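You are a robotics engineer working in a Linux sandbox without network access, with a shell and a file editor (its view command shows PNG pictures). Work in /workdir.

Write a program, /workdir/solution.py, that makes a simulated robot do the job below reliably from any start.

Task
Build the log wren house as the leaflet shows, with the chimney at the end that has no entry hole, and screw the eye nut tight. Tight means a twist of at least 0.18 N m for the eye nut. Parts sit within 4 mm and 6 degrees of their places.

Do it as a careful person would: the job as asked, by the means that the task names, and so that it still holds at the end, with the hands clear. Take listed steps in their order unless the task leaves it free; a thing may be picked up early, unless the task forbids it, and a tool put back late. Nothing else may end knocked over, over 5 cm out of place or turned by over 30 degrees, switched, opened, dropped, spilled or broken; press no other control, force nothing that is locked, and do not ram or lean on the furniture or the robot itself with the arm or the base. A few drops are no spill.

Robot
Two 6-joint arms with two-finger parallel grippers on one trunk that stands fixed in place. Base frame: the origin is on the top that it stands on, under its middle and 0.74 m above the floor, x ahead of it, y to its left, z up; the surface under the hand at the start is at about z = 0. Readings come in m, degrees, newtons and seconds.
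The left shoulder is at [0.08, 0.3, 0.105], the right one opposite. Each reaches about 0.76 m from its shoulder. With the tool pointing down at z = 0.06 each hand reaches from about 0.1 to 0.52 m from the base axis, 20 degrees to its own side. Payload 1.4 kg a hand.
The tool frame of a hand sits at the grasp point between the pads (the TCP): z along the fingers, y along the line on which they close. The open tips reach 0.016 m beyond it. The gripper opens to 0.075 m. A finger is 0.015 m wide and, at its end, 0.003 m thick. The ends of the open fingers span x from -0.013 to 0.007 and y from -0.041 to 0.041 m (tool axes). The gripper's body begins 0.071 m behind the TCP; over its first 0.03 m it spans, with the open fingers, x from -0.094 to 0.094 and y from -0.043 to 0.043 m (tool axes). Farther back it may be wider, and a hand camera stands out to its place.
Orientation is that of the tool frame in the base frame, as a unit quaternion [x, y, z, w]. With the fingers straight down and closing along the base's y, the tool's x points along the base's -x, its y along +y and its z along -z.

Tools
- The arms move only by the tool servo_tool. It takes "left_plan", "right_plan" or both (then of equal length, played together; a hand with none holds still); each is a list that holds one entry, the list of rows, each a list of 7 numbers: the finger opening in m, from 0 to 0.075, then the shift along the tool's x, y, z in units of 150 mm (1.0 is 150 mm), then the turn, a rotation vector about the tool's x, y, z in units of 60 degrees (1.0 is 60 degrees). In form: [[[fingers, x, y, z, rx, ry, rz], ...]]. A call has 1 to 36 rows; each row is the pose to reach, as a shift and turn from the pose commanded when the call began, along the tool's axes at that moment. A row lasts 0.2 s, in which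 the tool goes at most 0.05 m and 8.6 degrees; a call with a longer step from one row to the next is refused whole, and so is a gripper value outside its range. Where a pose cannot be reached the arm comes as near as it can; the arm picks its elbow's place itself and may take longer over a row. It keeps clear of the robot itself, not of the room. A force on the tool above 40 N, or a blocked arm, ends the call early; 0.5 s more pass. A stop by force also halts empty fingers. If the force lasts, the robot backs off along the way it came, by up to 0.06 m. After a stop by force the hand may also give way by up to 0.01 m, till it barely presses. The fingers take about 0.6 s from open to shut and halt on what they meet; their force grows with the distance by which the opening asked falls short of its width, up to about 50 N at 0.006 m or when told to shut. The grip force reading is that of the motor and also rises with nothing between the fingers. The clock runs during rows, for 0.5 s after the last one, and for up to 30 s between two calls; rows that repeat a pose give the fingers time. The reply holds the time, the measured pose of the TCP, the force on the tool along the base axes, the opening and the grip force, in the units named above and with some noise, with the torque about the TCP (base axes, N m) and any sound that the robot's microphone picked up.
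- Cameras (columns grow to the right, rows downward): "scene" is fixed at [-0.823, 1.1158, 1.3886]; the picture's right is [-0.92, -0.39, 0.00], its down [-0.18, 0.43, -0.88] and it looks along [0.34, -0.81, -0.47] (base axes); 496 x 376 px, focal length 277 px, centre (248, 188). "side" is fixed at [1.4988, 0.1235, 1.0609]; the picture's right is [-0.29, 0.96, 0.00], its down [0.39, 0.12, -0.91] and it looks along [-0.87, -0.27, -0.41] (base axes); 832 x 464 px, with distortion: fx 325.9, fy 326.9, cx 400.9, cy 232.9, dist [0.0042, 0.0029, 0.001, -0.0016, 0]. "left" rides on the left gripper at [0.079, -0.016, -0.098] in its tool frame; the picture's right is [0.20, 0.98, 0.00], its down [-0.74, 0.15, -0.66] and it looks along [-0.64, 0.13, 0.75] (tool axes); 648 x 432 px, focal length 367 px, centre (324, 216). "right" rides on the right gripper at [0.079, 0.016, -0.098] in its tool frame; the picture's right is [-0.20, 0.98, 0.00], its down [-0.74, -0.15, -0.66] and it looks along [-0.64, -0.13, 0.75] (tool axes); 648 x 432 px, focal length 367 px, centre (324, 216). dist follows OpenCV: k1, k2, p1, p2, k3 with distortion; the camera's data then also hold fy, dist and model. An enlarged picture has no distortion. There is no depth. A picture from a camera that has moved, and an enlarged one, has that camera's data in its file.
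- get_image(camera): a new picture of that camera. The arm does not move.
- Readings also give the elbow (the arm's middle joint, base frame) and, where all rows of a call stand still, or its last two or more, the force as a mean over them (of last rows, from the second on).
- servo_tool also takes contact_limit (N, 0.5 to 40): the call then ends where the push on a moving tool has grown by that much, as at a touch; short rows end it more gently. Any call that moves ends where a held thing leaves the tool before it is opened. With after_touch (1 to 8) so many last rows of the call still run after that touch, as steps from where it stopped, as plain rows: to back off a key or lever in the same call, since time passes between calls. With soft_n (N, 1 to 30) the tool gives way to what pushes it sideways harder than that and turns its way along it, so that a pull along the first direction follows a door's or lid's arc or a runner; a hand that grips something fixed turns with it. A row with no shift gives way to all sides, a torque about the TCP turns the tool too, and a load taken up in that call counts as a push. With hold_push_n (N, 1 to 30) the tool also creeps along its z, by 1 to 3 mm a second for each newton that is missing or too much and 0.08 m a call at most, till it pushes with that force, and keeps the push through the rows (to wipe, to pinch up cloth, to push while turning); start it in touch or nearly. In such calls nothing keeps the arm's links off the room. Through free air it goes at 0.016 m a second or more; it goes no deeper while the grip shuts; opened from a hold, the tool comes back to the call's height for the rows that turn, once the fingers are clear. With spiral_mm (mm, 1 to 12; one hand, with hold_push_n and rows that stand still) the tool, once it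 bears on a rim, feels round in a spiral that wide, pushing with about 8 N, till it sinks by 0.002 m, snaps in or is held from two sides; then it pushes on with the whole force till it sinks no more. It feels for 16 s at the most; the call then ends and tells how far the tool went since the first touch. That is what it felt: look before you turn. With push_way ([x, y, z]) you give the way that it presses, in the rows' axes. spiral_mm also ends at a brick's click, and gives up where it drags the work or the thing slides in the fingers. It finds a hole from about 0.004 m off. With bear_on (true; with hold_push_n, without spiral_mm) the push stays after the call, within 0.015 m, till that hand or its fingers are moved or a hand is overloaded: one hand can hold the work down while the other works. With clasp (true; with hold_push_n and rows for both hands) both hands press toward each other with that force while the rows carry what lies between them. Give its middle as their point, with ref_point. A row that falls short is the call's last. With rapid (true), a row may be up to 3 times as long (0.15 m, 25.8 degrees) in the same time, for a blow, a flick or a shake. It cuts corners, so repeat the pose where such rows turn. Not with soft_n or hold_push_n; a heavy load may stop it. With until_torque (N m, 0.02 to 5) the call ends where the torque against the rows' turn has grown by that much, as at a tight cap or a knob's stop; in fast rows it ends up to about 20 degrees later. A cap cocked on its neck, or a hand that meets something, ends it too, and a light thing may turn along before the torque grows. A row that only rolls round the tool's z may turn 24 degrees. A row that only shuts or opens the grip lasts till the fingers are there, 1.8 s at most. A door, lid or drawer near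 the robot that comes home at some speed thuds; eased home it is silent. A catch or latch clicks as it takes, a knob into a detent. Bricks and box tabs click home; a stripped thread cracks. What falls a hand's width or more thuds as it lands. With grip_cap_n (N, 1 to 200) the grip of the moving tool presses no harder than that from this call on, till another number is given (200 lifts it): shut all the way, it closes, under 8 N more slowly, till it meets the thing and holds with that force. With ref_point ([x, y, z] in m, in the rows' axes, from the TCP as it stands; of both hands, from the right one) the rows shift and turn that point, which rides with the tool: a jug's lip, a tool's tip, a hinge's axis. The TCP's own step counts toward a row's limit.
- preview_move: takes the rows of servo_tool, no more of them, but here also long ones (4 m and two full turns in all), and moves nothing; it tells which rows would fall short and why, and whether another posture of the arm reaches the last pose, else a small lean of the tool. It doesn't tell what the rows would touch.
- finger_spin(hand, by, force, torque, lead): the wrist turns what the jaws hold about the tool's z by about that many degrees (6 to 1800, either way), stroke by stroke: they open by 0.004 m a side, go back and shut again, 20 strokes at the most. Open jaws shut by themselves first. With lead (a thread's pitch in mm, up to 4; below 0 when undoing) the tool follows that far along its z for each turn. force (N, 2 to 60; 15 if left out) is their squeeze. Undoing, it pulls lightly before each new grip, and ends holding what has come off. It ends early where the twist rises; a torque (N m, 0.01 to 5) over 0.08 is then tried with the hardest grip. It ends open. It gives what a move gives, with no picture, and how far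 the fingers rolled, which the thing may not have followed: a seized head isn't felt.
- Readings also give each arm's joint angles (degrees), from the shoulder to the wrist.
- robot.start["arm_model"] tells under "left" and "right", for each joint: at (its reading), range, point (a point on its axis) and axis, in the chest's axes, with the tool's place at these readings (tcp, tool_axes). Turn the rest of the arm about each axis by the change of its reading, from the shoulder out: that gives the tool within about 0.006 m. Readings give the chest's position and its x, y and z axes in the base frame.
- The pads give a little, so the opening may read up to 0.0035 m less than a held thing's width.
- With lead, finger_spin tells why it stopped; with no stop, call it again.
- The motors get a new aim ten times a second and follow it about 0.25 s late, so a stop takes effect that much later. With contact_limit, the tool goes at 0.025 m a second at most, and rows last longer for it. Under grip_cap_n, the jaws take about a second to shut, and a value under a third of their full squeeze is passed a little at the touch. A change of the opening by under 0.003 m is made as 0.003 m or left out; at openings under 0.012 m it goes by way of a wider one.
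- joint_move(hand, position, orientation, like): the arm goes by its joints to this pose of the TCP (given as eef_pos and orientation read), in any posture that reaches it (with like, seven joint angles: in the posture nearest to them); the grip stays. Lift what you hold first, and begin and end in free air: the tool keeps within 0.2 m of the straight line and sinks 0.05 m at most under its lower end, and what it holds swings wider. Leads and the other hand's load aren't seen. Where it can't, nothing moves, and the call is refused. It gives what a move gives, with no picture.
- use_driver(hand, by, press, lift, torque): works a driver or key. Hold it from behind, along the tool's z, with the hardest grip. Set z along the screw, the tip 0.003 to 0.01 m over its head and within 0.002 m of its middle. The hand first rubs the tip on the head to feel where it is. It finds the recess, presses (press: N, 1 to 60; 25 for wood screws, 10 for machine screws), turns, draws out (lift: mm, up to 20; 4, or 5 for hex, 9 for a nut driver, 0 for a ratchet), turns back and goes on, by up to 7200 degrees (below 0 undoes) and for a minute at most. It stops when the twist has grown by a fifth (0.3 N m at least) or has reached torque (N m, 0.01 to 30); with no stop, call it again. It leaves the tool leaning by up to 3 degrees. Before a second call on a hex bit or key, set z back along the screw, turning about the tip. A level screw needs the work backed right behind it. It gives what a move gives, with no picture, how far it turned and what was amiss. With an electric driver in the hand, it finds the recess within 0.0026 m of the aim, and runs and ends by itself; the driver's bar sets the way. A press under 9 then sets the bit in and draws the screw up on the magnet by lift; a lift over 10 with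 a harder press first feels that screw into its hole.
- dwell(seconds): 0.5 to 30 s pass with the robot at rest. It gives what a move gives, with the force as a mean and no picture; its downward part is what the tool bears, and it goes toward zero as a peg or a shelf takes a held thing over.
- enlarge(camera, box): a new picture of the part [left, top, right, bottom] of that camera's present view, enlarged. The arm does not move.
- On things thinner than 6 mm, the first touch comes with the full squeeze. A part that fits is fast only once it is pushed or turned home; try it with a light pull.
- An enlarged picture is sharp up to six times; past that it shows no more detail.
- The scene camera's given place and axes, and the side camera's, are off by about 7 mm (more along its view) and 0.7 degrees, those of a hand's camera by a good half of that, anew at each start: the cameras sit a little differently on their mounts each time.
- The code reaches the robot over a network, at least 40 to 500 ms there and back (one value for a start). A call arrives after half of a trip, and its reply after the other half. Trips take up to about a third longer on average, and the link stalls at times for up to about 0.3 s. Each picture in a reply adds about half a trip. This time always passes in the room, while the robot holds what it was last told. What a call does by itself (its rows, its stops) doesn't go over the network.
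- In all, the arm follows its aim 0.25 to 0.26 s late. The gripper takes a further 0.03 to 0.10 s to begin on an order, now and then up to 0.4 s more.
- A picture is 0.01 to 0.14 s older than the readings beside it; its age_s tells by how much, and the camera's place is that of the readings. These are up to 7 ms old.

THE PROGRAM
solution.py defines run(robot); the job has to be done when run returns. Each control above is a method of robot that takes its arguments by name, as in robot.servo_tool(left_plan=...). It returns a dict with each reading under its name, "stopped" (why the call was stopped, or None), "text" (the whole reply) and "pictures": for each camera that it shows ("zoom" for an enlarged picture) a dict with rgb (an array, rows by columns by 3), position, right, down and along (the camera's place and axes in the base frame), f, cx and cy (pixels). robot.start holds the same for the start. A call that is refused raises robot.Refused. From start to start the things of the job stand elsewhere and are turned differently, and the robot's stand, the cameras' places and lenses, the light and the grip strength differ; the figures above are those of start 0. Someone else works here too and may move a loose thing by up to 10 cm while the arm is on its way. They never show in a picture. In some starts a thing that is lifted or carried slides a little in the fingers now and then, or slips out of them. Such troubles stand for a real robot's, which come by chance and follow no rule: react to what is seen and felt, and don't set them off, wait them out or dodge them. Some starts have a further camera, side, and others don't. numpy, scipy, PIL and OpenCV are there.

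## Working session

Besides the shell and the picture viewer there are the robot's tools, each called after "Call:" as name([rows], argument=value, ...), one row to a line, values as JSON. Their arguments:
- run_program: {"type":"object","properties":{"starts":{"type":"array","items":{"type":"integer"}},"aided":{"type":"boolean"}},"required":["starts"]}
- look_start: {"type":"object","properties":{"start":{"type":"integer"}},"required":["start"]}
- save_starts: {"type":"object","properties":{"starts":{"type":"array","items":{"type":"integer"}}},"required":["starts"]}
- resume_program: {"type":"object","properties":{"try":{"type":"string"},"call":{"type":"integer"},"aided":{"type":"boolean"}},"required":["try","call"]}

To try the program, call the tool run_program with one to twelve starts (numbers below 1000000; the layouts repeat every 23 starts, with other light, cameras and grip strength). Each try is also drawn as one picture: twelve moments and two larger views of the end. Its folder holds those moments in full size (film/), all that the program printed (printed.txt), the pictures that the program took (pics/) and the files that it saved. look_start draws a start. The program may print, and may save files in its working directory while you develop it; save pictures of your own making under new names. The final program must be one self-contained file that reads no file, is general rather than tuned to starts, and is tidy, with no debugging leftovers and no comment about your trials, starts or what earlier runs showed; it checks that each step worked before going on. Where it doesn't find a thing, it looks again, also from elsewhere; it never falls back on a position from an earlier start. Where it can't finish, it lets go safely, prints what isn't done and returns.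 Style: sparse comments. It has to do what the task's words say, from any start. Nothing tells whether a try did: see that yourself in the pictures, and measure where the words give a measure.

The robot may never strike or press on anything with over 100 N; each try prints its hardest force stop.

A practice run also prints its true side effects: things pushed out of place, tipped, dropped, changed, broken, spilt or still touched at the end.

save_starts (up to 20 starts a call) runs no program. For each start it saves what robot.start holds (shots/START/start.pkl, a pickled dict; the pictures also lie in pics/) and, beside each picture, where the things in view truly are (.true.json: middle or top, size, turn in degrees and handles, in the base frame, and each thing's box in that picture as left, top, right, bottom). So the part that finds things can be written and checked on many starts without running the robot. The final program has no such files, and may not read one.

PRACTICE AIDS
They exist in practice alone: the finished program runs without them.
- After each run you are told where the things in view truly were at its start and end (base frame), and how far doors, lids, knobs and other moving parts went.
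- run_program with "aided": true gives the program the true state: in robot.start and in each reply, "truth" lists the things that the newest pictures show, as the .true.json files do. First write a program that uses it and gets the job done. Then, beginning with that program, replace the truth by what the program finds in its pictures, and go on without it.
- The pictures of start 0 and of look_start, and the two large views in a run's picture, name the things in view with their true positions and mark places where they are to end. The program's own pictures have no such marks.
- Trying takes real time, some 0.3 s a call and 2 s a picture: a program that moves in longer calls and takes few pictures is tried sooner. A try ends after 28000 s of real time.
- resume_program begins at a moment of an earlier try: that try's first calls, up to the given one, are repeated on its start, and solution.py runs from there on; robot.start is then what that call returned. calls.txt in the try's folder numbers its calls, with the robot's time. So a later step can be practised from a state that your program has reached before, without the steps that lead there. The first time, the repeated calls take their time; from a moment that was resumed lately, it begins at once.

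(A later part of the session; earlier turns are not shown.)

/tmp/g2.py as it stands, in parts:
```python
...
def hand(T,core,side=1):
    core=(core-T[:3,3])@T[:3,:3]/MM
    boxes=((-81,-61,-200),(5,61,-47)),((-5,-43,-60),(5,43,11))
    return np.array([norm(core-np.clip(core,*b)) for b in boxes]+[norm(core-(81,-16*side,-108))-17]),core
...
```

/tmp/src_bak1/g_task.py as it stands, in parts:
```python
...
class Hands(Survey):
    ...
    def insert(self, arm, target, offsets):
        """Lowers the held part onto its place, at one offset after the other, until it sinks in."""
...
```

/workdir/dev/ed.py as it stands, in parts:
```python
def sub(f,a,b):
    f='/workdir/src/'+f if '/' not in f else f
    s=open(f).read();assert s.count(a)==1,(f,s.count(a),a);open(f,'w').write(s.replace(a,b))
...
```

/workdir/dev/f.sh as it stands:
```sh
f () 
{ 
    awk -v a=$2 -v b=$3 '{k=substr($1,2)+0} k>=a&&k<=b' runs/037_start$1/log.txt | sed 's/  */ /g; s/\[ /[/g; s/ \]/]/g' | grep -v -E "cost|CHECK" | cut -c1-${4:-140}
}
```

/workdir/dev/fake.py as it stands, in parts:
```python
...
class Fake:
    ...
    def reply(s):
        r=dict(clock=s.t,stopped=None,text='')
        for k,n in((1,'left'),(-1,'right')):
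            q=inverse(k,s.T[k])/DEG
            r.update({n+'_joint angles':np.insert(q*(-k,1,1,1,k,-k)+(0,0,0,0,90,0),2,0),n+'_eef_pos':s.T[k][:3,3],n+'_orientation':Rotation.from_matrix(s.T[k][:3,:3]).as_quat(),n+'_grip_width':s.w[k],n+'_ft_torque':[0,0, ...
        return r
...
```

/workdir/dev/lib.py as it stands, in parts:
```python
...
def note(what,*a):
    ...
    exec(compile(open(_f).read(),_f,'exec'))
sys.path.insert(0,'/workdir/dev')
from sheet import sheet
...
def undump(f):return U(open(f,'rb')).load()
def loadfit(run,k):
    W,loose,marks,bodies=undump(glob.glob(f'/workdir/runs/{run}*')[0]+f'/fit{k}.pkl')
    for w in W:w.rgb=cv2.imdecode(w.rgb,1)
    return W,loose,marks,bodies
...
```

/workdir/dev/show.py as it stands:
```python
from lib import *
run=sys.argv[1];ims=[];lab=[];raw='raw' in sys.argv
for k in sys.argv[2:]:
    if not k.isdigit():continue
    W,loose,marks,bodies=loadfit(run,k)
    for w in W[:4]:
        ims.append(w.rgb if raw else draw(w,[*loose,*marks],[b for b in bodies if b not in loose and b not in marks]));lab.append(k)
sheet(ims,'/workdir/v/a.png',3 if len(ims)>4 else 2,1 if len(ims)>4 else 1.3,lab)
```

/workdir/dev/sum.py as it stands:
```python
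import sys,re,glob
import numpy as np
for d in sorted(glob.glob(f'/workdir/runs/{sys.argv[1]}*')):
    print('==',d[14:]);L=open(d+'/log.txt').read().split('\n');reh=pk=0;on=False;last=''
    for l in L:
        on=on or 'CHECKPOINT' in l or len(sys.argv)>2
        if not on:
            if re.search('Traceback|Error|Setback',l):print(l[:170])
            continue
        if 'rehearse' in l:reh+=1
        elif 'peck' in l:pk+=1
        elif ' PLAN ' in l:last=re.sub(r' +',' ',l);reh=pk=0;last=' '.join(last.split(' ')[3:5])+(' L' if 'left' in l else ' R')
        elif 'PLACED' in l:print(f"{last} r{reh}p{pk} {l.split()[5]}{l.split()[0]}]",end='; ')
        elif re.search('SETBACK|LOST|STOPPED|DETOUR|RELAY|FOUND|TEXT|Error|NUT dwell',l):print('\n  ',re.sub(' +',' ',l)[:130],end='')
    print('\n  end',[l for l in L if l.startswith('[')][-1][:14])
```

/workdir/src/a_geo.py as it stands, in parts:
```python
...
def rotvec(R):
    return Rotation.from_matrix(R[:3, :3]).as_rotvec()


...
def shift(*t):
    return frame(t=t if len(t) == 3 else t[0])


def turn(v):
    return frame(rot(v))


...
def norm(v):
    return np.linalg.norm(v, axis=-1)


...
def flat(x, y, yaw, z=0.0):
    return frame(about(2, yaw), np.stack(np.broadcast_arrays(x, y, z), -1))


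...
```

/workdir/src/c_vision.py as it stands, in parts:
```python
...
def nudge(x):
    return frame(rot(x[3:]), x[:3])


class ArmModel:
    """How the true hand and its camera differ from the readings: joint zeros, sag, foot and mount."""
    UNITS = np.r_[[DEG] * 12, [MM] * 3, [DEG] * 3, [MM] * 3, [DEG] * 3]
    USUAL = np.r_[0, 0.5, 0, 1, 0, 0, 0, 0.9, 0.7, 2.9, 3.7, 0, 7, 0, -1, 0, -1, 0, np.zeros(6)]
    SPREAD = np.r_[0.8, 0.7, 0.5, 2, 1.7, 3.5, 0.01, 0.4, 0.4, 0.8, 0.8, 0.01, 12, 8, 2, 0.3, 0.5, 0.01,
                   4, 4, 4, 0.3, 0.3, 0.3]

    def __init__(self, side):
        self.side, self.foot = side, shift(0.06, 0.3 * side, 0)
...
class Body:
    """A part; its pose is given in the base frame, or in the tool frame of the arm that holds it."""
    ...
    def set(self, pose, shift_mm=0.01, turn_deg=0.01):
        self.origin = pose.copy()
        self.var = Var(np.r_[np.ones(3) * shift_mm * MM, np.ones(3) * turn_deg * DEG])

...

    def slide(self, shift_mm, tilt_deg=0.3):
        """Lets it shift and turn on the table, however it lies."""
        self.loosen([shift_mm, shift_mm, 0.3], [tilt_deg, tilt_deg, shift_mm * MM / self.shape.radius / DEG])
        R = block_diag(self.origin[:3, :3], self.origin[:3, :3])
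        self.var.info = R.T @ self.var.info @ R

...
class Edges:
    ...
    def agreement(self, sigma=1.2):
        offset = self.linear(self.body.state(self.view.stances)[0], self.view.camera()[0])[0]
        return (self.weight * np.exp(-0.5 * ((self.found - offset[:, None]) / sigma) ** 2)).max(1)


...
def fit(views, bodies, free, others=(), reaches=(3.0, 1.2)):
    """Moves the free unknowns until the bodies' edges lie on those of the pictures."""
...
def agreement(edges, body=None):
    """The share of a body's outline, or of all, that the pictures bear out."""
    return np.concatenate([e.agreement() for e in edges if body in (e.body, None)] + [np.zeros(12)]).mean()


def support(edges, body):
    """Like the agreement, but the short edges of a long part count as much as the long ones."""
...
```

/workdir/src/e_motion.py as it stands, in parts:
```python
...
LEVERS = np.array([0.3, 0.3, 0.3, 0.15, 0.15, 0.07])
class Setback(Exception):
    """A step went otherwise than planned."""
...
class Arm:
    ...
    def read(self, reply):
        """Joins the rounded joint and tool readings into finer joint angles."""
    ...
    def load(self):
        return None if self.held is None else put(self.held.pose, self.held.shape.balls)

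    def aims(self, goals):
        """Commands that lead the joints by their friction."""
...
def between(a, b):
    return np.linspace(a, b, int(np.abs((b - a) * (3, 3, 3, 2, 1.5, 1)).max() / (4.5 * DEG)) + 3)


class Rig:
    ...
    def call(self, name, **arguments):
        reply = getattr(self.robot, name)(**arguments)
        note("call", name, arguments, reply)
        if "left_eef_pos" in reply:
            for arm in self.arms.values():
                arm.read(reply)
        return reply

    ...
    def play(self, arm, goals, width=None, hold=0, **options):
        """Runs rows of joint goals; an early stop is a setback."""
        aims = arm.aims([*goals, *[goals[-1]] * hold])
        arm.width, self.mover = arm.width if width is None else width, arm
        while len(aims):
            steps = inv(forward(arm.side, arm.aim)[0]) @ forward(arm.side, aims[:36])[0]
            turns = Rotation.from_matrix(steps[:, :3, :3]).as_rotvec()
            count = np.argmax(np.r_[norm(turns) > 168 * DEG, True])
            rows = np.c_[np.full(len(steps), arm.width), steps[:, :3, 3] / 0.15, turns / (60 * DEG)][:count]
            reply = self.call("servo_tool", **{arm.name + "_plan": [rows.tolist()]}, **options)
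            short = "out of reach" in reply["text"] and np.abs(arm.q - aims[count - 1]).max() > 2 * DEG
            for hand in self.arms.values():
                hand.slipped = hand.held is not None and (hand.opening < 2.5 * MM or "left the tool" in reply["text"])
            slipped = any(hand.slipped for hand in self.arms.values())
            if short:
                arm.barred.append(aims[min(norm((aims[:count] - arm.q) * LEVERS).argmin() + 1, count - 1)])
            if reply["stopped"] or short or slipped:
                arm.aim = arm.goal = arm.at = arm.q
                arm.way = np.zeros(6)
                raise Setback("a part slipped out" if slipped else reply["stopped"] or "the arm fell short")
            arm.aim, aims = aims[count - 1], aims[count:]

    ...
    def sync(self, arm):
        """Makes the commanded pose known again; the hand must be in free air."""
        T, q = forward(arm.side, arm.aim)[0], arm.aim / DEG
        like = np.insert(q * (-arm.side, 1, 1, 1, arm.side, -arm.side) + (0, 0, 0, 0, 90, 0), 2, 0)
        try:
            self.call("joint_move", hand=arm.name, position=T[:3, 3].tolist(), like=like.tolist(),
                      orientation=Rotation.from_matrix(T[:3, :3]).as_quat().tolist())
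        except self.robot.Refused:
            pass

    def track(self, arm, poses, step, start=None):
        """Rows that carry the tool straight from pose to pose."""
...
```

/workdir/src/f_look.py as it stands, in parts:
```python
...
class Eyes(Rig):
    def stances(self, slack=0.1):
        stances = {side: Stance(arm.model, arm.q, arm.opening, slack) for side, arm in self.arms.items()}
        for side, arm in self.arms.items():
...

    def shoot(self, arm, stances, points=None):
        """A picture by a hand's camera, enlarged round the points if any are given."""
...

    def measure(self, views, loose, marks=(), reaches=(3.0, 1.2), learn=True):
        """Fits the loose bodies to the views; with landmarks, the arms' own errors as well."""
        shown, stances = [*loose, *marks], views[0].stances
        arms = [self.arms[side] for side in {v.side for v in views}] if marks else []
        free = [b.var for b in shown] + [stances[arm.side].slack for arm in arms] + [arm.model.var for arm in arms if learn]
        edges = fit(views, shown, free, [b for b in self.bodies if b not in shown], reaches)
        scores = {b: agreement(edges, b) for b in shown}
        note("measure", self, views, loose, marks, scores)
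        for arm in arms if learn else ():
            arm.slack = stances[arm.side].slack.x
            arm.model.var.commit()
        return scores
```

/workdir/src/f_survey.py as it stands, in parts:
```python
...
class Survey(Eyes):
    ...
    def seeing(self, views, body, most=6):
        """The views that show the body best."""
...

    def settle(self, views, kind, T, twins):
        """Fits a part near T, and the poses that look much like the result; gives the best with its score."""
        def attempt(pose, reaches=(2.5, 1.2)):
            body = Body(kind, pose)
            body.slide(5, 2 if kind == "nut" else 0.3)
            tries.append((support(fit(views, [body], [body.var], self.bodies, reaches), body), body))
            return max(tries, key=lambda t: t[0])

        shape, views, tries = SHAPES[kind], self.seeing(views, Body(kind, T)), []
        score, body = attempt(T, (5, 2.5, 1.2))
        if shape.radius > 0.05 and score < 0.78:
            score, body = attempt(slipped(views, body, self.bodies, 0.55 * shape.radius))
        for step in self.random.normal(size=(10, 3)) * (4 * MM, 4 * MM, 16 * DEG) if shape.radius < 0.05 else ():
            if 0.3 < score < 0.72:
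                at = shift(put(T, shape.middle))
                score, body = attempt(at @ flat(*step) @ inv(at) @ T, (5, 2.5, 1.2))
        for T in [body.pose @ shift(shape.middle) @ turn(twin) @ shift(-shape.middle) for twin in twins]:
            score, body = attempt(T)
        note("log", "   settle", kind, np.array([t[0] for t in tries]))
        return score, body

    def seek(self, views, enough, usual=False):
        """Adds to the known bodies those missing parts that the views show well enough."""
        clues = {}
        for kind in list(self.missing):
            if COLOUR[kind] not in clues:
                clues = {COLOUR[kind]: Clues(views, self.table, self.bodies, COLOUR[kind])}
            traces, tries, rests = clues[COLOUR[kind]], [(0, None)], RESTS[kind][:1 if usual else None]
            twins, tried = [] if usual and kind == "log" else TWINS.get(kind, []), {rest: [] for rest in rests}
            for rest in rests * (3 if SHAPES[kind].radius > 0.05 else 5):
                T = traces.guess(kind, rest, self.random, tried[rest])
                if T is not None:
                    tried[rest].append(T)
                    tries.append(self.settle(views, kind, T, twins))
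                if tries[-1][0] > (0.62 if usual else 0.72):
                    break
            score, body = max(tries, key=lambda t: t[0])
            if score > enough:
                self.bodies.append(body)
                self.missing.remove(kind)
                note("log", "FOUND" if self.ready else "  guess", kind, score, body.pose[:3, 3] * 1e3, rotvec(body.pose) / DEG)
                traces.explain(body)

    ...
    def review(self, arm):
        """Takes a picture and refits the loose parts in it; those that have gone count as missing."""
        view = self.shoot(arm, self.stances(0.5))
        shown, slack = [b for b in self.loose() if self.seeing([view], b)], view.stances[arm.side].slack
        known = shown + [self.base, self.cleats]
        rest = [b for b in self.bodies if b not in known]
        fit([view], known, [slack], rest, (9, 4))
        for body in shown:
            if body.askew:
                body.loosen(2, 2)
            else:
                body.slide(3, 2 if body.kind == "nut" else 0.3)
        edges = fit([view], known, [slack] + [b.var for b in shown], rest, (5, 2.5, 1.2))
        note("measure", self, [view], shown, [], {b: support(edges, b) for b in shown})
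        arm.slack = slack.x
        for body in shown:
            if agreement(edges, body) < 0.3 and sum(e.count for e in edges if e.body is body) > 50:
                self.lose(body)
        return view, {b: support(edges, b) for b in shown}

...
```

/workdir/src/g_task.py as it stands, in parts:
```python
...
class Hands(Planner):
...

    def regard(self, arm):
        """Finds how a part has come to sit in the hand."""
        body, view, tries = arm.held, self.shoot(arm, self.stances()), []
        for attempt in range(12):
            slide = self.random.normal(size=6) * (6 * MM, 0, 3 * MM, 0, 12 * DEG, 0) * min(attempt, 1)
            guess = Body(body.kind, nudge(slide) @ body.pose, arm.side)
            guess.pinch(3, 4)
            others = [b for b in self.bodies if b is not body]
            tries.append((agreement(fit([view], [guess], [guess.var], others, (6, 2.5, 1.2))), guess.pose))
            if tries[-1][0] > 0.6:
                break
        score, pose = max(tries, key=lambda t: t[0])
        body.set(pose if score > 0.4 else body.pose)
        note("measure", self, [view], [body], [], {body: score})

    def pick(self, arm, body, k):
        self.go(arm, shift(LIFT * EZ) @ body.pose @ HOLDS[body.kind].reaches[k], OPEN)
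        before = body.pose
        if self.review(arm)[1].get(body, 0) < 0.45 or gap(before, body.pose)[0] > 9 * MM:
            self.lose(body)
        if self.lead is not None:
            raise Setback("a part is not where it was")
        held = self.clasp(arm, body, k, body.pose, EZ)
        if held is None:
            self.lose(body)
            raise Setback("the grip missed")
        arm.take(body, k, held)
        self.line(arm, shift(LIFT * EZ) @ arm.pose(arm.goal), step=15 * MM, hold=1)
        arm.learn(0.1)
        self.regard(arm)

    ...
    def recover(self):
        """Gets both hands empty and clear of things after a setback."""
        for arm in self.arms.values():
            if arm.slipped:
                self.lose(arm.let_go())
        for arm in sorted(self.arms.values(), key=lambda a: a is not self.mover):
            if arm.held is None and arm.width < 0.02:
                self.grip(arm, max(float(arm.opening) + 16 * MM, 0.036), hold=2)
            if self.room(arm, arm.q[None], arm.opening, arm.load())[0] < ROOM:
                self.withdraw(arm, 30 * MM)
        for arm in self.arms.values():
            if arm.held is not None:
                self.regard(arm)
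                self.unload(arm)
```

```bash
cd /workdir; ls runs/037_start65 | grep -v -E "^(fit|ck|search)" ; ls runs/037_start65/film; python dev/sum.py 037 | cut -c1-400 | head -120
```

```text
calls.txt
film
film.png
log.txt
pics
printed.txt
solution.py
survey.pkl
00_0s.png
01_50s.png
02_87s.png
03_170s.png
04_272s.png
05_380s.png
06_593s.png
07_777s.png
08_962s.png
09_1187s.png
10_1389s.png
11_1637s.png
== 037_start48
0 log R r1p1 0.75[87]; 1 log R r1p1 0.72[111]; 2 log L r1p1 0.77[137]; 3 log R r1p1 0.71[163]; 4 log L r2p1 0.69[190]; 
   [203 386s] STOPPED servo_tool stopped in row 9 (right hand): the held thing left the tool; the commanded pose is now the measured 
   [203 386s] SETBACK a part slipped out
   [203 386s] LOST log [215.5 153.17 182.24]
   [212 399s] FOUND log 0.75 [ 99.61 169.19 10.66] [-0.06 0.04 81.88]5 log L r1p1 0.75[238]; 6 log L r1p1 0.83[260]; 
   [263 489s] LOST log [ 309.57 -213.4 10.68]
   [263 489s] SETBACK a part is not where it was
   [271 503s] FOUND log 0.77 [ 374.8 -238.02 10.73] [-0.08 0.05 90.74]7 log R r2p1 0.76[298]; 8 log R r1p1 0.73[324]; 
   [324 595s] DETOUR 9 log [0.1 0.17 0.01] left [-31. 0. 9.] lean 0.00 roll 0.00 [370.61 149.05 10.55] [-26.86 33.27 85.13 58.82 0.12
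   [355 668s] TEXT right hand out of reach, approached as far as the arm can: row 10 (row 10: the arm would meet the other arm; short
   [355 668s] SETBACK the arm fell short
   [356 669s] TEXT right hand out of reach, approached as far as the arm can: row 2 (row 2: the arm would meet the other arm; short b
   [357 670s] TEXT right hand out of reach, approached as far as the arm can: row 1 (row 1: the arm would meet the other arm; short b9 log R r1p1 0.79[393]; 10 log L r3p2 0.77[427]; 11 log L r1p1 0.73[454]; 12 plain L r1p1 0.82[476]; 13 entry L r3p1 0.80[502]; 14 roof L r1p1 0.73[527]; 15 roof R r2p1 0.74[553]; 
   [553 994s] DETOUR 16 ridge [ 0.64 -0.33 -0. ] right [58. 5.95 35.1 ] lean 42.00 roll 0.00 [ 333.62 -257.54 0. ] [ 28.38 -16.91 146
   [580 1046s] STOPPED servo_tool stopped in row 6 (right hand): the held thing left the tool; the commanded pose is now the measured
   [580 1046s] SETBACK a part slipped out
   [580 1046s] LOST ridge [ 334.62 -251.65 44.44]
   [590 1062s] FOUND ridge 0.87 [ 345.94 -251.9 0.09] [-0.34 -0.11 83.31]16 ridge R r2p1 0.86[617]; 17 chimney R r2p1 0.76[643]; 
   [643 1160s] DETOUR 18 nut [ 0.19 -0.02 0.01] right [ 0. 7.62 -2.05] lean 125.00 roll 0.00 [ 228.62 -289.53 12.5 ] [ 40.73 -15.22 1
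   [674 1224s] STOPPED servo_tool stopped in row 14 (right hand): the held thing left the tool; the commanded pose is now the measure
   [674 1224s] TEXT heard: thud
   [674 1224s] SETBACK a part slipped out
   [674 1224s] LOST nut [ 414.5 -190.14 246.35]
   [688 1256s] FOUND nut 0.64 [ 573.51 -224.62 12.18] [83.85 75.43 58.51]
   [694 1268s] DETOUR 18 nut [ 0.57 -0.22 0.01] right [ 0. 8.1 -1.45] lean 132.00 roll 0.00 [206.62 169.72 12.5 ] [ 76.71 41.03 72.33
   [723 1331s] STOPPED servo_tool stopped in row 6 (left hand): the held thing left the tool; the commanded pose is now the measured 
   [723 1331s] SETBACK a part slipped out
   [723 1331s] LOST nut [205.19 168.45 56.5 ]
   [733 1350s] FOUND nut 0.72 [206.87 168.21 12.43] [65.02 98.48 76.94]
   [822 1513s] SETBACK the nut would not go in
   [923 1695s] SETBACK the nut would not go in
   [1025 1870s] SETBACK the nut would not go in
   [1042 1899s] DETOUR 15 chimney [ 0.4 -0.03 0.17] right [ 3.2 -0. 28.31] lean 35.00 roll 0.00 [196.52 186.77 0. ] [ 77.56 33.76 85.
   [1061 1952s] DETOUR 15 ridge [ 0.34 -0.03 0.15] right [-3.94 0. 17.87] lean 42.00 roll 0.00 [163.99 4.21 0. ] [ 66.14 -7.36 144.3315 roof R r3p1 0.73[1106]; 16 ridge R r2p1 0.85[1134]; 17 chimney R r1p1 0.71[1161]; 18 nut L r2p1 0.76[1190]; 
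   [1319 2515s] NUT dwell [-0.27 -0.06 0.39]
   [1321 2518s] NUT dwell [-0.21 -0.1 0.47]
  end [1324 2521s] C
== 037_start49
0 log R r2p1 0.77[84]; 1 log L r4p2 0.72[119]; 2 log R r1p1 0.70[145]; 3 log L r3p1 0.70[173]; 4 log L r1p1 0.69[199]; 5 log L r1p1 0.73[220]; 6 log L r1p1 0.66[242]; 7 log L r2p1 0.72[265]; 8 log R r1p1 0.69[291]; 9 log R r2p1 0.73[314]; 10 log R r2p1 0.75[339]; 11 log L r1p1 0.70[366]; 12 plain R r2p1 0.82[393]; 13 entry L r1p1 0.79[419]; 14 roof L r3p1 0.77[446]; 15 roof R r2p1 0.76[472]; 16 ri
   [513 1017s] STOPPED servo_tool stopped in row 5 (left hand): the held thing left the tool; the commanded pose is now the measured 
   [513 1017s] SETBACK a part slipped out
   [513 1017s] LOST chimney [187.36 232.42 81.49]
   [519 1030s] FOUND chimney 0.73 [194.03 198.46 12.16] [73.11 62.92 62.94]
   [519 1030s] RELAY chimney left [242.01 102.66 254.03] [56.37 1.92 23.55] 0 [-3.94 0. 27.87]
   [528 1056s] TEXT left hand out of reach, approached as far as the arm can: row 2 (row 2: the arm would meet the robot's body; shor
   [528 1056s] SETBACK the arm fell short
   [529 1058s] RELAY chimney left [322.97 -9.93 290.42] [56.31 -6. 6.03] 0 [-3.94 0. 27.87]17 chimney L r2p1 0.61[571]; 
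   [577 1153s] TEXT right hand out of reach, approached as far as the arm can: row 5 (row 5: the arm would meet the robot's body; sho
   [578 1155s] TEXT right hand out of reach, approached as far as the arm can: row 2 (row 2: the arm would meet the robot's body; sho
   [578 1155s] SETBACK the arm fell short18 nut R r2p2 0.58[609]; 
   [736 1555s] NUT dwell [-0.14 0.13 0.31]
   [738 1558s] NUT dwell [-0.12 0.11 0.34]
   [740 1562s] NUT dwell [-0.17 0.17 0.47]
  end [743 1565s] CH
== 037_start51
0 log R r2p2 0.69[82]; 1 log R r1p1 0.77[106]; 2 log R r10p6 0.79[173]; 3 log R r2p2 0.70[206]; 4 log R r1p1 0.73[228]; 5 log R r1p1 0.73[252]; 6 log R r1p1 0.77[276]; 7 log L r5p2 0.75[312]; 8 log R r1p1 0.69[338]; 8 log R r1p1 0.71[342]; 8 log R r1p1 0.69[346]; 
   [348 661s] SETBACK the log does not sit9 log L r1p1 0.76[375]; 10 log L r2p1 0.75[400]; 
   [400 756s] DETOUR 11 log [0.47 0.11 0.01] left [1. 0. 9.] lean 0.00 roll 0.00 [146.61 90.64 10.55] [-70.77 4.01 125.22 53.85 -1.9 11 log R r1p1 0.73[445]; 12 plain R r1p1 0.90[467]; 13 entry L r3p1 0.83[495]; 
   [507 974s] STOPPED joint_move stopped (right hand): the held thing left the tool; the commanded pose is now the measured one
   [507 974s] TEXT stopped (right hand): the held thing left the tool; the commanded pose is now the measured one
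   [508 978s] SETBACK a part slipped out
   [508 978s] LOST roof [ 336.36 -139.82 140.02]
   [530 1031s] FOUND roof 0.74 [ 321.23 -448.45 -0.09] [ -0.07 0.21 -178.63]14 roof R r2p1 0.66[562]; 15 roof L r2p1 0.75[588]; 
   [683 1319s] SETBACK the ridge would not go in16 ridge R r2p1 0.84[723]; 17 chimney R r2p1 0.67[747]; 
   [747 1430s] DETOUR 18 nut [ 0.21 -0.06 0.01] right [-2.7 10.08 0.87] lean 104.00 roll 0.00 [ 271.65 -312.31 12.5 ] [ 12.8 -12.63 1
   [758 1462s] STOPPED servo_tool stopped in row 33 (right hand): the held thing left the tool; the commanded pose is now the measure
   [758 1462s] SETBACK a part slipped out
   [758 1462s] LOST nut [ 270.99 -310.6 58. ]
   [767 1478s] FOUND nut 0.71 [ 220.56 -332.93 12.47] [79.67 77.53 61.05]18 nut R r3p1 0.77[793]; 
   [921 1873s] NUT dwell [-0.29 0.06 0.33]
   [923 1876s] NUT dwell [-0.15 0.27 0.35]
   [925 1879s] NUT dwell [-0.23 0.26 0.41]
  end [928 1882s] CH
== 037_start54
0 log L r1p1 0.72[76]; 1 log L r1p1 0.77[98]; 2 log L r1p1 0.76[120]; 3 log R r3p2 0.75[154]; 4 log L r1p1 0.67[180]; 5 log L r1p1 0.66[204]; 6 log R r1p1 0.70[230]; 7 log L r1p1 0.81[256]; 8 log R r1p1 0.74[282]; 9 log R r3p1 0.74[308]; 10 log R r1p1 0.69[330]; 11 log L r1p1 0.75[356]; 12 plain L r1p1 0.81[382]; 13 entry L r2p1 0.79[407]; 
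   [478 795s] TEXT left hand out of reach, approached as far as the arm can: row 2 (row 2: joint 4 at its end (1 is at the shoulder);
   [479 796s] TEXT left hand out of reach, approached as far as the arm can: row 2 (row 2: joint 4 at its end (1 is at the shoulder);
   [480 797s] TEXT left hand out of reach, approached as far as the arm can: row 2 (row 2: joint 4 at its end (1 is at the shoulder);
   [480 797s] SETBACK the arm fell short
   [598 964s] SETBACK the roof would not go in
   [616 992s] DETOUR 10 plain [0.39 0.03 0.09] left [-2.4 0. 56.65] lean 28.00 roll 0.00 [172.31 182.32 0. ] [-33.43 -24.88 139.07 65
   [633 1039s] DETOUR 10 entry [0.28 0.03 0.08] right [ 2.4 -0. 56.65] lean 28.00 roll 0.00 [ 276.44 -195.43 0. ] [ 25.7 -23.77 140.4
   [650 1083s] DETOUR 10 log [ 0.33 -0.03 0.09] right [-11. 0. 7.] lean 0.00 roll 0.00 [ 156.54 -140.39 10.55] [ 53.08 -11.52 139.67 
   [653 1092s] LOST log [333.17 -32.15 84.26]
   [653 1092s] SETBACK a part is not where it was
   [785 1408s] LOST roof [350.03 264.7 -0.09]
   [785 1408s] FOUND roof 0.75 [380.34 220.13 0.18] [ 0.06 -0.08 123.56]
   [802 1452s] DETOUR 6 log [0.33 0.08 0.08] left [-14.63 0. 6.56] lean 30.00 roll 0.00 [197.66 -87.9 10.55] [-69.47 15.13 114.32 19.
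   [805 1462s] LOST log [331.03 82.9 75.57]
   [805 1462s] SETBACK a part is not where it was
   [956 1852s] DETOUR 6 log [0.28 0.03 0.07] left [11. 0. 7.] lean 0.00 roll 0.00 [ 194.79 -114.61 10.55] [-69.68 44.64 66.26 67.81 0
   [975 1896s] TEXT left hand out of reach, approached as far as the arm can: row 5 (row 5: joint 4 at its end (1 is at the shoulder)
   [975 1896s] SETBACK the arm fell short
   [1045 2084s] DETOUR 6 log [0.39 0.03 0.07] left [12.23 -0. 7.07] lean 10.00 roll 0.00 [500.52 270.37 10.55] [ -4.3 40.45 72.94 69.
   [1135 2313s] LOST log [331.78 -38.51 66.2 ]
   [1135 2313s] SETBACK a part is not where it was
   [1281 2733s] DETOUR 4 log [0.33 0.09 0.06] left [-11. 0. 7.] lean 0.00 roll 0.00 [219.85 154.11 10.55] [-52.49 -5.94 135.17 49.78 
   [1366 2948s] DETOUR 4 log [0.28 0.03 0.05] left [-1. 0. 7.] lean 0.00 roll 0.00 [214.84 333.45 10.55] [ -2.61 -17.25 144.05 52.48 
   [1372 2967s] STOPPED servo_tool stopped in row 6 (left hand): the force on the tool passed its limit at 49 N (the readings are fro
   [1372 2967s] SETBACK stopped in row 6 (left hand): the force on the tool passed its limit at 49 N (the readings are from after the
   [1447 3168s] DETOUR 4 log [0.39 0.03 0.05] left [11. 0. 7.] lean 0.00 roll 0.00 [276.86 338.92 10.55] [ 14.96 -1.75 131.47 49.52 1
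   [1457 3192s] LOST log [387.94 28.38 55.12]
   [1457 3192s] SETBACK the grip missed
   [1600 3621s] DETOUR 3 log [0.28 0.03 0.05] right [-11. 0. 7.] lean 0.00 roll 0.00 [ 262.91 -313.11 10.55] [ -3.69 -4.15 133.92 48.
   [1618 3662s] LOST entry [ 284.79 -189.9 -0.07]
   [1626 3678s] FOUND entry 0.79 [ 286.69 -200.34 0.08] [-0.31 -0.09 31.04]
   [1632 3696s] FOUND log 0.59 [ 247.37 -180.45 10.81] [ 0.22 0.02 -138.94]
   [1701 3914s] LOST log [335.27 82.06 40.1 ]
   [1701 3914s] SETBACK a part is not where it was
   [1849 4357s] FOUND log 0.58 [360.74 -88.52 10.48] [61.61 80.14 80.09]
   [1877 4419s] STOPPED servo_tool stopped in row 6 (left hand): the force on the tool passed its limit at 42 N (the readings are fro
   [1877 4419s] SETBACK stopped in row 6 (left hand): the force on the tool passed its limit at 42 N (the readings are from after the
   [1884 4437s] LOST log [360.67 -84.37 10.48]
   [1985 4730s] STOPPED servo_tool stopped in row 5 (left hand): the force on the tool passed its limit at 44 N (the readings are fro
   [1985 4730s] SETBACK stopped in row 5 (left hand): the force on the tool passed its limit at 44 N (the readings are from after the
   [2086 5048s] STOPPED servo_tool stopped in row 5 (left hand): the force on the tool passed its limit at 45 N (the readings are fro
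   [2086 5048s] SETBACK stopped in row 5 (left hand): the force on the tool passed its limit at 45 N (the readings are from after the
   [2187 5339s] STOPPED servo_tool stopped in row 6 (left hand): the force on the tool passed its limit at 44 N (the readings are fro
   [2187 5339s] SETBACK stopped in row 6 (left hand): the force on the tool passed its limit at 44 N (the readings are from after the
```

View /workdir/runs/037_start65/film.png

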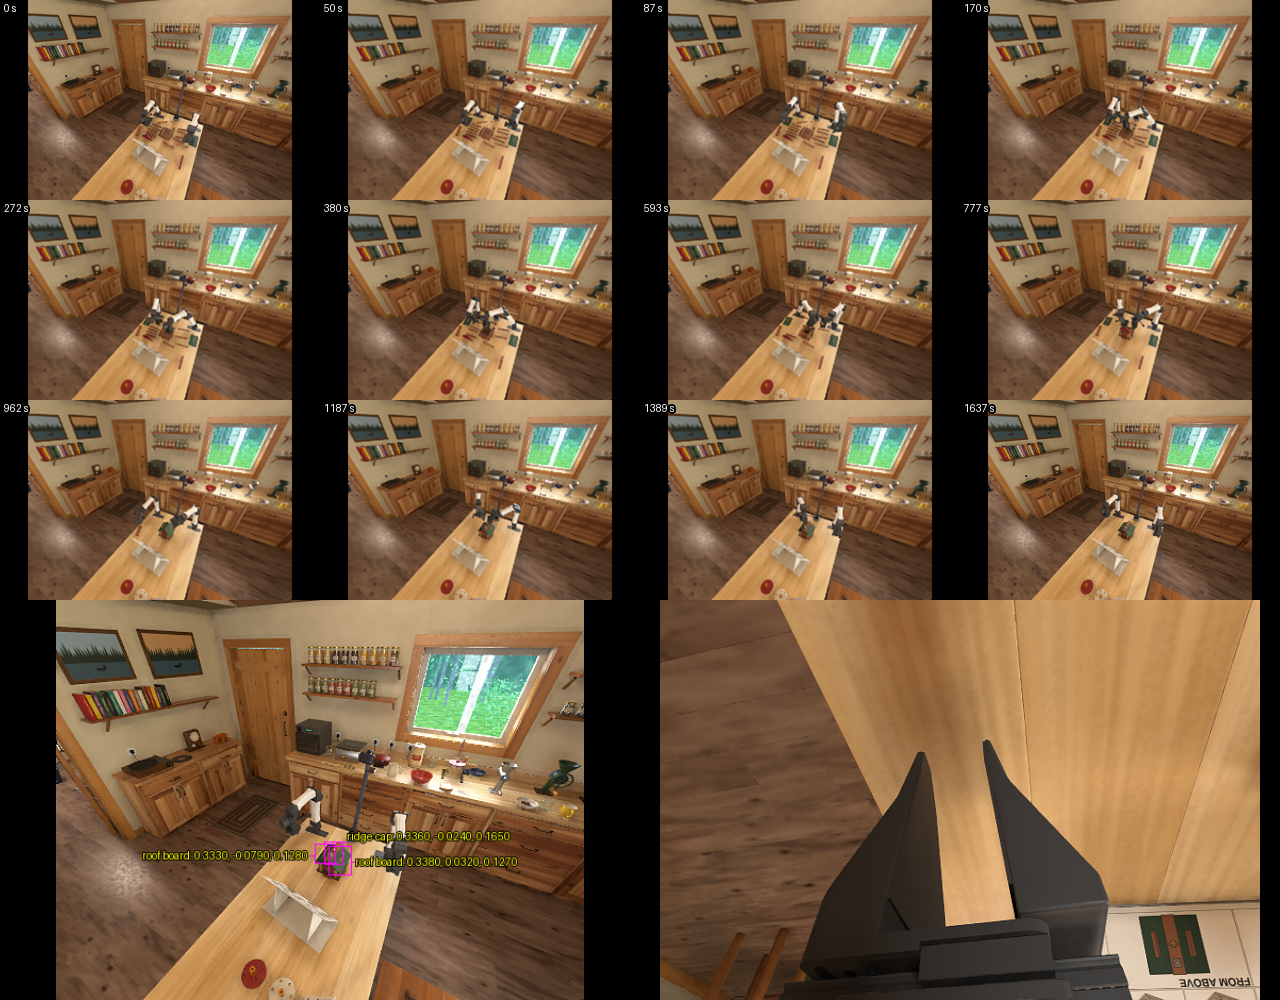

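```bash
cd /workdir; source dev/f.sh; f 54 405 440 200; echo; f 51 585 625 170 | head -50
```

```text
[407 701s] fit entry 0.79 d=[-0.21 -1.04 0.45] [0.09 0.03 0.17] | marks 0.65 [-0. -0.06 -0.05 -0.04 0.06 0.04] [0.13 0. 0.01 -0.02 0.16 -0.03]
[407 701s] PLACED entry 0 0.79 [279.02 24.77 85.93]
[407 701s] misfit [-0.37 -1.02 0.43 -0.37 -1.28 0.48] [0.09 0.03 0.14]
[407 701s] PLAN 14 roof [0.28 0.39 -0.] left [1. 0. 23.] lean 0.00 roll 0.00 [333.65 73.44 120.11] [-21.26 9.97 97.79 56.89 -31.62 -23.85]
[411 709s] fit roof 0.88 d=[-0.15 0.87 -0.01] [-0.07 -0.04 0.39] |
[415 716s] grip roof 12.50 [-3.65 -0.69 1.6]
[417 717s] fit roof 0.63 d=[0. 0. 0.] [0. 0. 0.] |
[423 727s] fit roof 0.55 d=[0.15 0.32 0.04] [-1.35 -0.08 -0.06] | marks 0.58 [0.06 0.04 -0.01 -0.11 0.01 -0.01] [-0.07 -0. 0. -0.02 -0.03 -0.03]
[424 730s] rehearse [-0.35 0.72 13.37] [0.15 0.13 -0.1] [0.04 0.06 -0.11 0.29 0.08 0.26] [0. 0.]
[425 732s] peck [1.01 -3.1 5.35] [-0.7 -0.26 -0.38] [0.28 -0.27 -0.64 0.45 -0.58 0.37]
[426 733s] down [0.33 -3.14 1.08]
[428 733s] fit roof 0.43 d=[1.33 -0.24 -0.88] [0.33 -1.88 -0.97] | marks 0.50 [0.37 -0.07 -0.03 0.02 -0.11 0.35] [0.46 0.31 -0.47 0.24 -0.49 -0.17]
[428 733s] misfit [0.87 -3.54 3.93 0.98 -0.35 0.14] [-0.55 -1.96 -1.67]
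[431 737s] fit roof 0.42 d=[0.47 0.32 0.7] [-0.18 -1.26 -0.11] | marks 0.50 [-0.06 0.03 0.04 0.02 -0. 0.] [0.1 0.02 -0. -0.09 0.01 -0.12]
[432 737s] fit roof 0.60 d=[0. 0. 0.] [0. 0. 0.] |
[434 737s] fit roof 0.52 d=[-0.02 0.11 -0.21] [-0.31 -0.61 -0.] | marks 0.52 [-0.07 0.1 0.06 -0.03 0.02 -0.02] [0.09 0.01 -0. -0.08 0.01 -0.12]
[435 742s] rehearse [0.22 0.48 13.51] [0.06 -0.09 -0.19] [0.05 -0.06 -0.03 0.04 0.11 0.2] [0. 0.]
[436 744s] peck [-1.04 0.29 5.13] [-0.15 0.03 0.15] [0.41 -0.39 -0.13 0.74 -0.2 0.33]
[437 745s] down [-1.76 -0.63 2.41]
[439 745s] fit roof 0.43 d=[-0.43 -0.13 -0.03] [-0.63 -1.02 0.11] | marks 0.51 [-0.01 -0.09 -0.03 0.08 0.36 0.48] [0.32 0. -0.1 0. -0.17 -0.4]
[439 745s] misfit [-1.81 0.59 5.01 -1.79 0.64 2.81] [-0.79 -1.15 -0.03]

[588 1129s] fit roof 0.75 d=[0.35 0.45 0.77] [-0.48 0.08 0.12] | marks 0.35 [-0.1 0.01 0.08 0.1 -0.02 -0.01] [0.09 0. -0.02 -0.03 0.03 0.01]
[588 1129s] PLACED roof 0 0.75 [336.3 -24.51 119.9]
[588 1129s] misfit [0.49 -0.17 1.14 0.49 -0.28 1.2] [-0.48 0.03 0.06]
[588 1129s] PLAN 16 ridge [0.62 -0.39 -0.] right [-3.94 0. 17.87] lean 42.00 roll 0.00 [336.38 -73.3 149.86] [48.87 -2.51 102.48 49.62 -29.13 38.97]
[591 1136s] fit ridge 0.80 d=[0.55 -0.41 -0.01] [0.06 -0.03 0.08] |
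[595 1143s] grip ridge 41.30 [0.79 -0.75 0.24]
[597 1146s] fit ridge 0.66 d=[0. 0. 0.] [0. 0. 0.] |
[606 1170s] fit ridge 0.37 d=[2.44 -0.69 0.57] [0.05 -0.42 0.35] | marks 0.17 [-0.06 -0.08 -0.08 -0.03 -0.03 0.02] [-0.01 -0.03 -0.01 0.01 -0.01 0.02]
[607 1170s] fit ridge 0.50 d=[0. 0. 0.] [0. 0. 0.] |
[609 1170s] fit ridge 0.30 d=[0.42 -0.15 0.82] [-0.1 -0.6 -0.09] | marks 0.21 [-0.07 -0.05 -0.06 -0.04 -0.03 0.01] [-0.01 -0.05 -0.02 0. -0.02 0.01]
[610 1177s] rehearse [-0.88 -1.37 25.8] [-0.44 0.06 0.3] [0.04 -0.07 -0.39 0.62 -0.06 -0.42] [0. 0.]
[611 1180s] rehearse [-0.34 -1.16 25.79] [-0.71 -0.05 0.23] [0.11 -0.07 -0.36 0.7 -0.37 -0.44] [-0.58 -0.91]
[612 1182s] rehearse [0.58 -1.69 25.81] [-0.6 -0.27 0.09] [-0.05 -0.31 -0.03 0.35 -0.43 -0.51] [-0.72 -1.38]
[613 1184s] peck [1.66 -1.42 22.18] [-0.16 -1.68 0.13] [0.16 -1.19 -0.43 0.18 -1.17 -0.84]
[616 1188s] fit ridge 0.30 d=[0.16 0.06 0.16] [0.08 -0.2 -0.17] | marks 0.23 [-0.01 0.02 -0.02 -0.09 0. 0.03] [-0.05 -0.01 -0.01 -0.01 -0.08 -0.09]
[617 1188s] fit ridge 0.47 d=[0. 0. 0.] [0. 0. 0.] |
[619 1188s] fit ridge 0.62 d=[1.76 -0.12 -0.5] [-0.62 -0.4 -0.12] | marks 0.26 [0.24 0.13 0.07 -0.15 0.1 0.11] [0. -0.04 -0.05 0.02 -0.08 -0.12]
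[620 1195s] rehearse [-0.66 2.05 23.54] [-0.16 0.24 0.15] [0.13 0.08 -0.09 0.3 0.08 0.02] [-0.56 -1.86]
[621 1197s] rehearse [0.16 0.89 22.77] [-0.29 0.25 0.07] [0.02 0.15 0. 0.2 0.03 -0.05] [-0.74 -1.27]
[622 1200s] rehearse [-0.14 -0.15 23.77] [-0.32 0.27 0.04] [-0.03 0.05 -0.14 0.46 0.03 -0.07] [-0.7 -1.02]
[623 1202s] peck [1.6 0.72 18.99] [0.33 -0.77 0.18] [-0.01 -0.54 -0.68 0.24 -0.19 -0.41]
```

```bash
cd /workdir; cat dev/t51.py; ls /tmp/*.pkl | head -50; cat dev/t50.py; ls runs/037_start54 | grep search | wc -l; du -sh runs; df -h /workdir | tail -1
```

```text
from lib import *
import re,collections
part=int(sys.argv[1]);rows=[]
for d in sorted(glob.glob('/workdir/runs/03[37]*'))[part::2]:
    run=d.split('/')[-1];seen=0
    for l in open(d+'/log.txt'):
        m=re.match(r'\[(\d+) .*\]  fit (\w+) ',l)
        if 'PLAN' in l or 'DETOUR' in l:seen=0
        if not m or (run.endswith('54') and int(m[1])>720):continue
        if not('marks' in l or 'd=[0. 0. 0.] [0. 0. 0.] |\n' in l) or seen>=2:continue
        W,loose,marks,bodies=loadfit(run,m[1])
        if not loose or loose[0].holder is None:continue
        seen+=1;b=loose[0];o=[x for x in bodies if x is not b]
        E=[e for e in (Edges(w,b,Blockers(w,[b,*o]),1.2*MM) for w in W) if e.count>3]
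        short=sum((np.abs(b.shape.along[e.index]@b.shape.long)<=.7).sum() for e in E)
        rows.append((run,int(m[1]),b.kind,len(W),agreement(E,b),support(E,b),short))
pickle.dump(rows,open(f'/tmp/held{part}.pkl','wb'))
/tmp/D.pkl
/tmp/boot0.pkl
/tmp/boot10.pkl
/tmp/boot13.pkl
/tmp/boot2.pkl
/tmp/boot4.pkl
/tmp/boot7.pkl
/tmp/cal0.pkl
/tmp/cal10.pkl
/tmp/cal13.pkl
/tmp/cal2.pkl
/tmp/cal4.pkl
/tmp/cal7.pkl
/tmp/cases.pkl
/tmp/dry0.pkl
/tmp/dry13.pkl
/tmp/dry2.pkl
/tmp/dry4.pkl
/tmp/dry7.pkl
/tmp/guardD.pkl
/tmp/held0.pkl
/tmp/held1.pkl
/tmp/prof.pkl
/tmp/scene0.pkl
/tmp/scene1.pkl
/tmp/scene10.pkl
/tmp/scene11.pkl
/tmp/scene12.pkl
/tmp/scene13.pkl
/tmp/scene14.pkl
/tmp/scene15.pkl
/tmp/scene16.pkl
/tmp/scene17.pkl
/tmp/scene18.pkl
/tmp/scene19.pkl
/tmp/scene2.pkl
/tmp/scene3.pkl
/tmp/scene4.pkl
/tmp/scene5.pkl
/tmp/scene6.pkl
/tmp/scene7.pkl
/tmp/scene8.pkl
/tmp/scene9.pkl
/tmp/survey.pkl
/tmp/sv0.pkl
/tmp/sv1.pkl
/tmp/sv10.pkl
/tmp/sv11.pkl
/tmp/sv12.pkl
/tmp/sv13.pkl
from mech import *
for n in map(int,sys.argv[1:]):
    job=undump(f'/tmp/scene{n}.pkl');job.clearings=[2,4,6,9,12];job.random=np.random.default_rng(int(os.environ.get('SEED',1)));F=Fake();fakeify(job,F);t0=time.process_time()
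    STATE.update(log=open(f'/tmp/dry{n}.txt','w'),calls=0)
    try:job.work();job.finish()
    except Exception as e:print(n,'EXC',traceback.format_exc()[-600:])
    print(n,len(job.built),job.tight,'setbacks',job.setbacks,'calls',STATE['calls'],'clock',round(F.t),'cpu',round(time.process_time()-t0),[l.strip()[:70] for l in open(f'/tmp/dry{n}.txt') if 'SETBACK' in l][:5],flush=True)
516
4.0G	runs
/dev/vda        252G  6.2G   76G   8% /
```

```bash
cd /workdir; head -5 runs/037_start65/calls.txt | cut -c1-400; cat runs/037_start65/printed.txt | head -20; ls runs/037_start65/pics | head -5; ls runs/037_start65/pics | wc -l; cat dev/t49.py
```

```text
1 1.0 s joint_move
2 5.1 s servo_tool
3 5.6 s get_image
4 7.0 s joint_move
5 9.5 s servo_tool
The house is built and the eye nut is tight.
000_left.json
000_left.png
000_right.json
000_right.png
000_scene.json
438
from lib import *
from fake import Fake
import lib
for n in map(int,sys.argv[1:]):
  for seed in range(int(os.environ.get('N',1))):
    job=undump(f'/tmp/scene{n}.pkl');job.robot=Fake();costs=[];job.clearings=[2,4,6,9,12];job.random=np.random.default_rng(seed);t0=time.time()
    rng=np.random.default_rng(seed)
    if seed:
        for b in job.loose():b.set(shift(*rng.normal(size=2)*.002,0)@b.pose@flat(0,0,rng.normal()*.02*(b.kind!='nut')))
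    lib.note=lambda what,*a:costs.append(a[1]) if a[0]=='cost' else None
    line=[]
    def move(body,arm,k,meeting,goal):
        line.append((body.kind[:2] if not callable(goal) or meeting else '')+f'{costs[-1]:.0f}'+('R' if meeting else '')+('' if callable(goal) else 'd'))
        if callable(goal):body.set(goal());job.accept(body,goal)
        else:body.set(goal)
    job.move=move
    try:
        while len(job.built)<19 and len(line)<30:job.advance()
    except Setback as e:line.append('X '+str(e))
    print(n,seed,' '.join(line),f'({time.time()-t0:.0f}s)',flush=True)
```

```bash
cd /workdir; cp -r src /tmp/src_before38; cat > /tmp/e1.py <<'EOF'
import sys;sys.path.insert(0,'/workdir/dev')
from ed import *
# ---- slips are noticed in every reply
sub('e_motion.py','''            for arm in self.arms.values():
                arm.read(reply)
        return reply
''','''            for arm in self.arms.values():
                arm.read(reply)
                arm.slipped |= arm.held is not None and (arm.opening < 2.5 * MM or "left the tool" in reply["text"])
        return reply

    def halt_if(self, arm, trouble):
        slipped = any(hand.slipped for hand in self.arms.values())
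        if trouble or slipped:
            arm.aim = arm.goal = arm.at = arm.q
            arm.way = np.zeros(6)
            raise Setback("a part slipped out" if slipped else trouble)
''')
between('e_motion.py','''            for hand in self.arms.values():
                hand.slipped = hand.held''','''            arm.aim, aims = aims[count - 1]''','''            if short:
                arm.barred.append(aims[min(norm((aims[:count] - arm.q) * LEVERS).argmin() + 1, count - 1)])
            self.halt_if(arm, reply["stopped"] or short and "the arm fell short")
''')
sub('e_motion.py','''        try:
            self.call("joint_move", hand=arm.name, position=T[:3, 3].tolist(), like=like.tolist(),
                      orientation=Rotation.from_matrix(T[:3, :3]).as_quat().tolist())
        except self.robot.Refused:
            pass
''','''        with contextlib.suppress(self.robot.Refused):
            self.call("joint_move", hand=arm.name, position=T[:3, 3].tolist(), like=like.tolist(),
                      orientation=Rotation.from_matrix(T[:3, :3]).as_quat().tolist())
        self.halt_if(arm, None)
''')
# ---- generic refit
sub('f_look.py','''    def measure(self, views, loose''','''    def refit(self, views, body, free, jolts=(), twins=(), enough=0.72):
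        """Fits a part where it is believed to be, slid along its length, jolted and turned over.

        Gives the best score and a body in that pose."""
        shape, others, tries = body.shape, [b for b in self.bodies if b is not body], []

        def attempt(pose, reaches=(2.5, 1.2), handicap=0.0):
            guess = Body(body.kind, pose, body.holder)
            free(guess)
            tries.append((support(fit(views, [guess], [guess.var], others, reaches), guess) - handicap, guess))
            return max(tries, key=lambda t: t[0])

        for k, pose in enumerate([body.pose, *jolts]):
            score, best = attempt(pose, (5, 2.5, 1.2), 0.02 * (k > 0))
            if shape.radius > 0.05 and score < 0.78:
                score, best = attempt(slipped(views, tries[-1][1], others, 0.55 * shape.radius), handicap=0.02)
            if not (0.3 if body.holder is None else -1) < score < enough:
                break
        for pose in [turned(best.pose, shape, twin) for twin in twins]:
            score, best = attempt(pose)
        note("log", "   settle", body.kind, np.array([t[0] for t in tries]))
        return score, best

    def measure(self, views, loose''')
sub('f_look.py','scores = {b: agreement(edges, b) for b in shown}','scores = {b: support(edges, b) for b in shown}')
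sub('c_vision.py','''class ArmModel:''','''def turned(T, shape, angles):
    """The pose T of a shape, turned about its middle."""
    return T @ shift(shape.middle) @ turn(angles) @ shift(-shape.middle)


class ArmModel:''')
between('f_survey.py','    def settle(self','    def seek(','''    def settle(self, views, kind, T, twins):
        """Fits a part that lies on the table near T."""
        body, at = Body(kind, T), shift(put(T, SHAPES[kind].middle))
        steps = self.random.normal(size=(10 * (body.shape.radius < 0.05), 3)) * (4 * MM, 4 * MM, 16 * DEG)
        return self.refit(self.seeing(views, body), body, partial(Body.slide, shift_mm=5),
                          at @ flat(*steps.T) @ inv(at) @ T, twins)

''')
sub('c_vision.py','''    def slide(self, shift_mm, tilt_deg=0.3):
        """Lets it shift and turn on the table, however it lies."""
''','''    def slide(self, shift_mm):
        """Lets it shift and turn on the table, however it lies."""
        tilt_deg = 2 if self.kind == "nut" else 0.3
''')
sub('f_survey.py','body.slide(3, 2 if body.kind == "nut" else 0.3)','body.slide(3)')
between('g_task.py','    def regard(self','    def pick(','''    def regard(self, arm, views=None):
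        """Finds how a part has come to sit in the hand; gives the score of that fit."""
        body, views = arm.held, views or [self.shoot(arm, self.stances())]
        jolts = [body.pose @ shift(s * MM * body.shape.long) for s in (25, -25, 50, -50) if body.shape.radius > 0.05]
        jolts += [nudge(x) @ body.pose for x in self.random.normal(size=(8, 6)) * (6 * MM, 0, 3 * MM, 0, 12 * DEG, 0)]
        jolts += [turned(body.pose, body.shape, twin) for twin in TWINS["log"] if body.kind == "log"]
        score, seen = self.refit(views, body, partial(Body.pinch, shift_mm=3, turn_deg=4), jolts, enough=0.6)
        note("log", "   regard", score, (inv(body.pose) @ seen.pose)[:3, 3] * 1e3, rotvec(inv(body.pose) @ seen.pose) / DEG)
        body.set(seen.pose if score > 0.35 else body.pose)
        note("measure", self, views, [body], [], {body: score})
        return score

''')
EOF
python /tmp/e1.py; cat > dev/t52.py <<'EOF'
"""regard() on stored in-hand fits: does it jump?"""
from lib import *
import re,lib
from fake import Fake
job=undump('/tmp/scene0.pkl');lib.note=lambda *a:None
part=int(sys.argv[1]);rows=pickle.load(open(f'/tmp/held{part}.pkl','rb'));t0=time.time();n=0
for run,k,kind,nv,ag,sp,short in rows:
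    if kind=='log' and sp>.68 and k%3:continue
    W,loose,marks,bodies=loadfit(run,k);b=loose[0];job.bodies=bodies;arm=job.arms[b.holder];arm.held=b;T=b.pose
    s=job.regard(arm,W);d=inv(T)@b.pose;n+=1
    if gap(T,b.pose)[0]>1.5*MM or gap(T,b.pose)[1]>2*DEG or s<.52:print(run,k,kind,nv,f'{sp:.2f}->{s:.2f}',d[:3,3]*1e3,rotvec(d)/DEG,flush=True)
print(n,time.time()-t0)
EOF
cd dev; (python t52.py 0 > /tmp/o0.txt 2>&1 &) ; python t52.py 1 > /tmp/o1.txt 2>&1; sleep 20; cat /tmp/o0.txt /tmp/o1.txt
```

```text
033_start31 521 chimney 1 0.56->0.57 [-2.98  0.05 -0.6 ] [-0.15  7.01  0.34]
033_start31 566 nut 1 0.52->0.56 [ 0.28 -1.99  1.46] [ 1.74 -0.15  0.02]
037_start48 703 nut 1 0.38->0.43 [-0.12 -0.45  0.93] [-2.08  0.1  -0.03]
037_start48 709 nut 1 0.39->0.49 [-0.22 -0.75  2.3 ] [ 0.68  0.1  -0.05]
037_start48 1089 roof 1 0.52->0.65 [-3.09 -0.03 -0.05] [ 0.01 -0.06  0.04]
037_start51 606 ridge 2 0.34->0.35 [0. 0. 0.] [0. 0. 0.]
037_start63 624 nut 1 0.44->0.50 [ 0.08 -0.26  0.41] [-0.11 -0.28  0.08]
157 16.11623978614807
033_start32 288 log 2 0.56->0.65 [-3.81  0.13 -0.93] [ 0.44 -1.62  0.08]
033_start32 342 log 2 0.56->0.73 [ 0.47 -0.5  -2.02] [-0.51 -2.35  0.5 ]
033_start32 604 chimney 1 0.79->0.70 [ 2.78 -0.36  0.84] [-0.15 -4.18 -0.28]
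033_start32 632 nut 1 0.49->0.48 [ 0.01 -1.01  0.74] [-10.45   0.25   0.04]
037_start54 417 roof 1 0.44->0.82 [56.04  0.01 -0.11] [-0.35  0.14 -0.09]
037_start54 423 roof 2 0.49->0.74 [55.84 -0.25 -0.1 ] [-0.    0.1  -0.24]
037_start54 642 entry 1 0.66->0.72 [-1.5  0.1 -2. ] [-0.32 -4.18 -0.23]
037_start54 646 entry 1 0.65->0.79 [-0.08  0.08 -1.8 ] [-0.46 -4.82 -0.45]
037_start65 482 ridge 1 0.50->0.68 [-0.31 -0.23 -3.33] [-0.1   2.04 -0.13]
037_start65 490 ridge 2 0.48->0.67 [-0.46 -0.05 -3.31] [ 0.02  2.13 -0.04]
144 16.661327362060547
```

```bash
cd /workdir; python dev/show.py 037_start51 597 606 607 619
```

```text
(no output)
```

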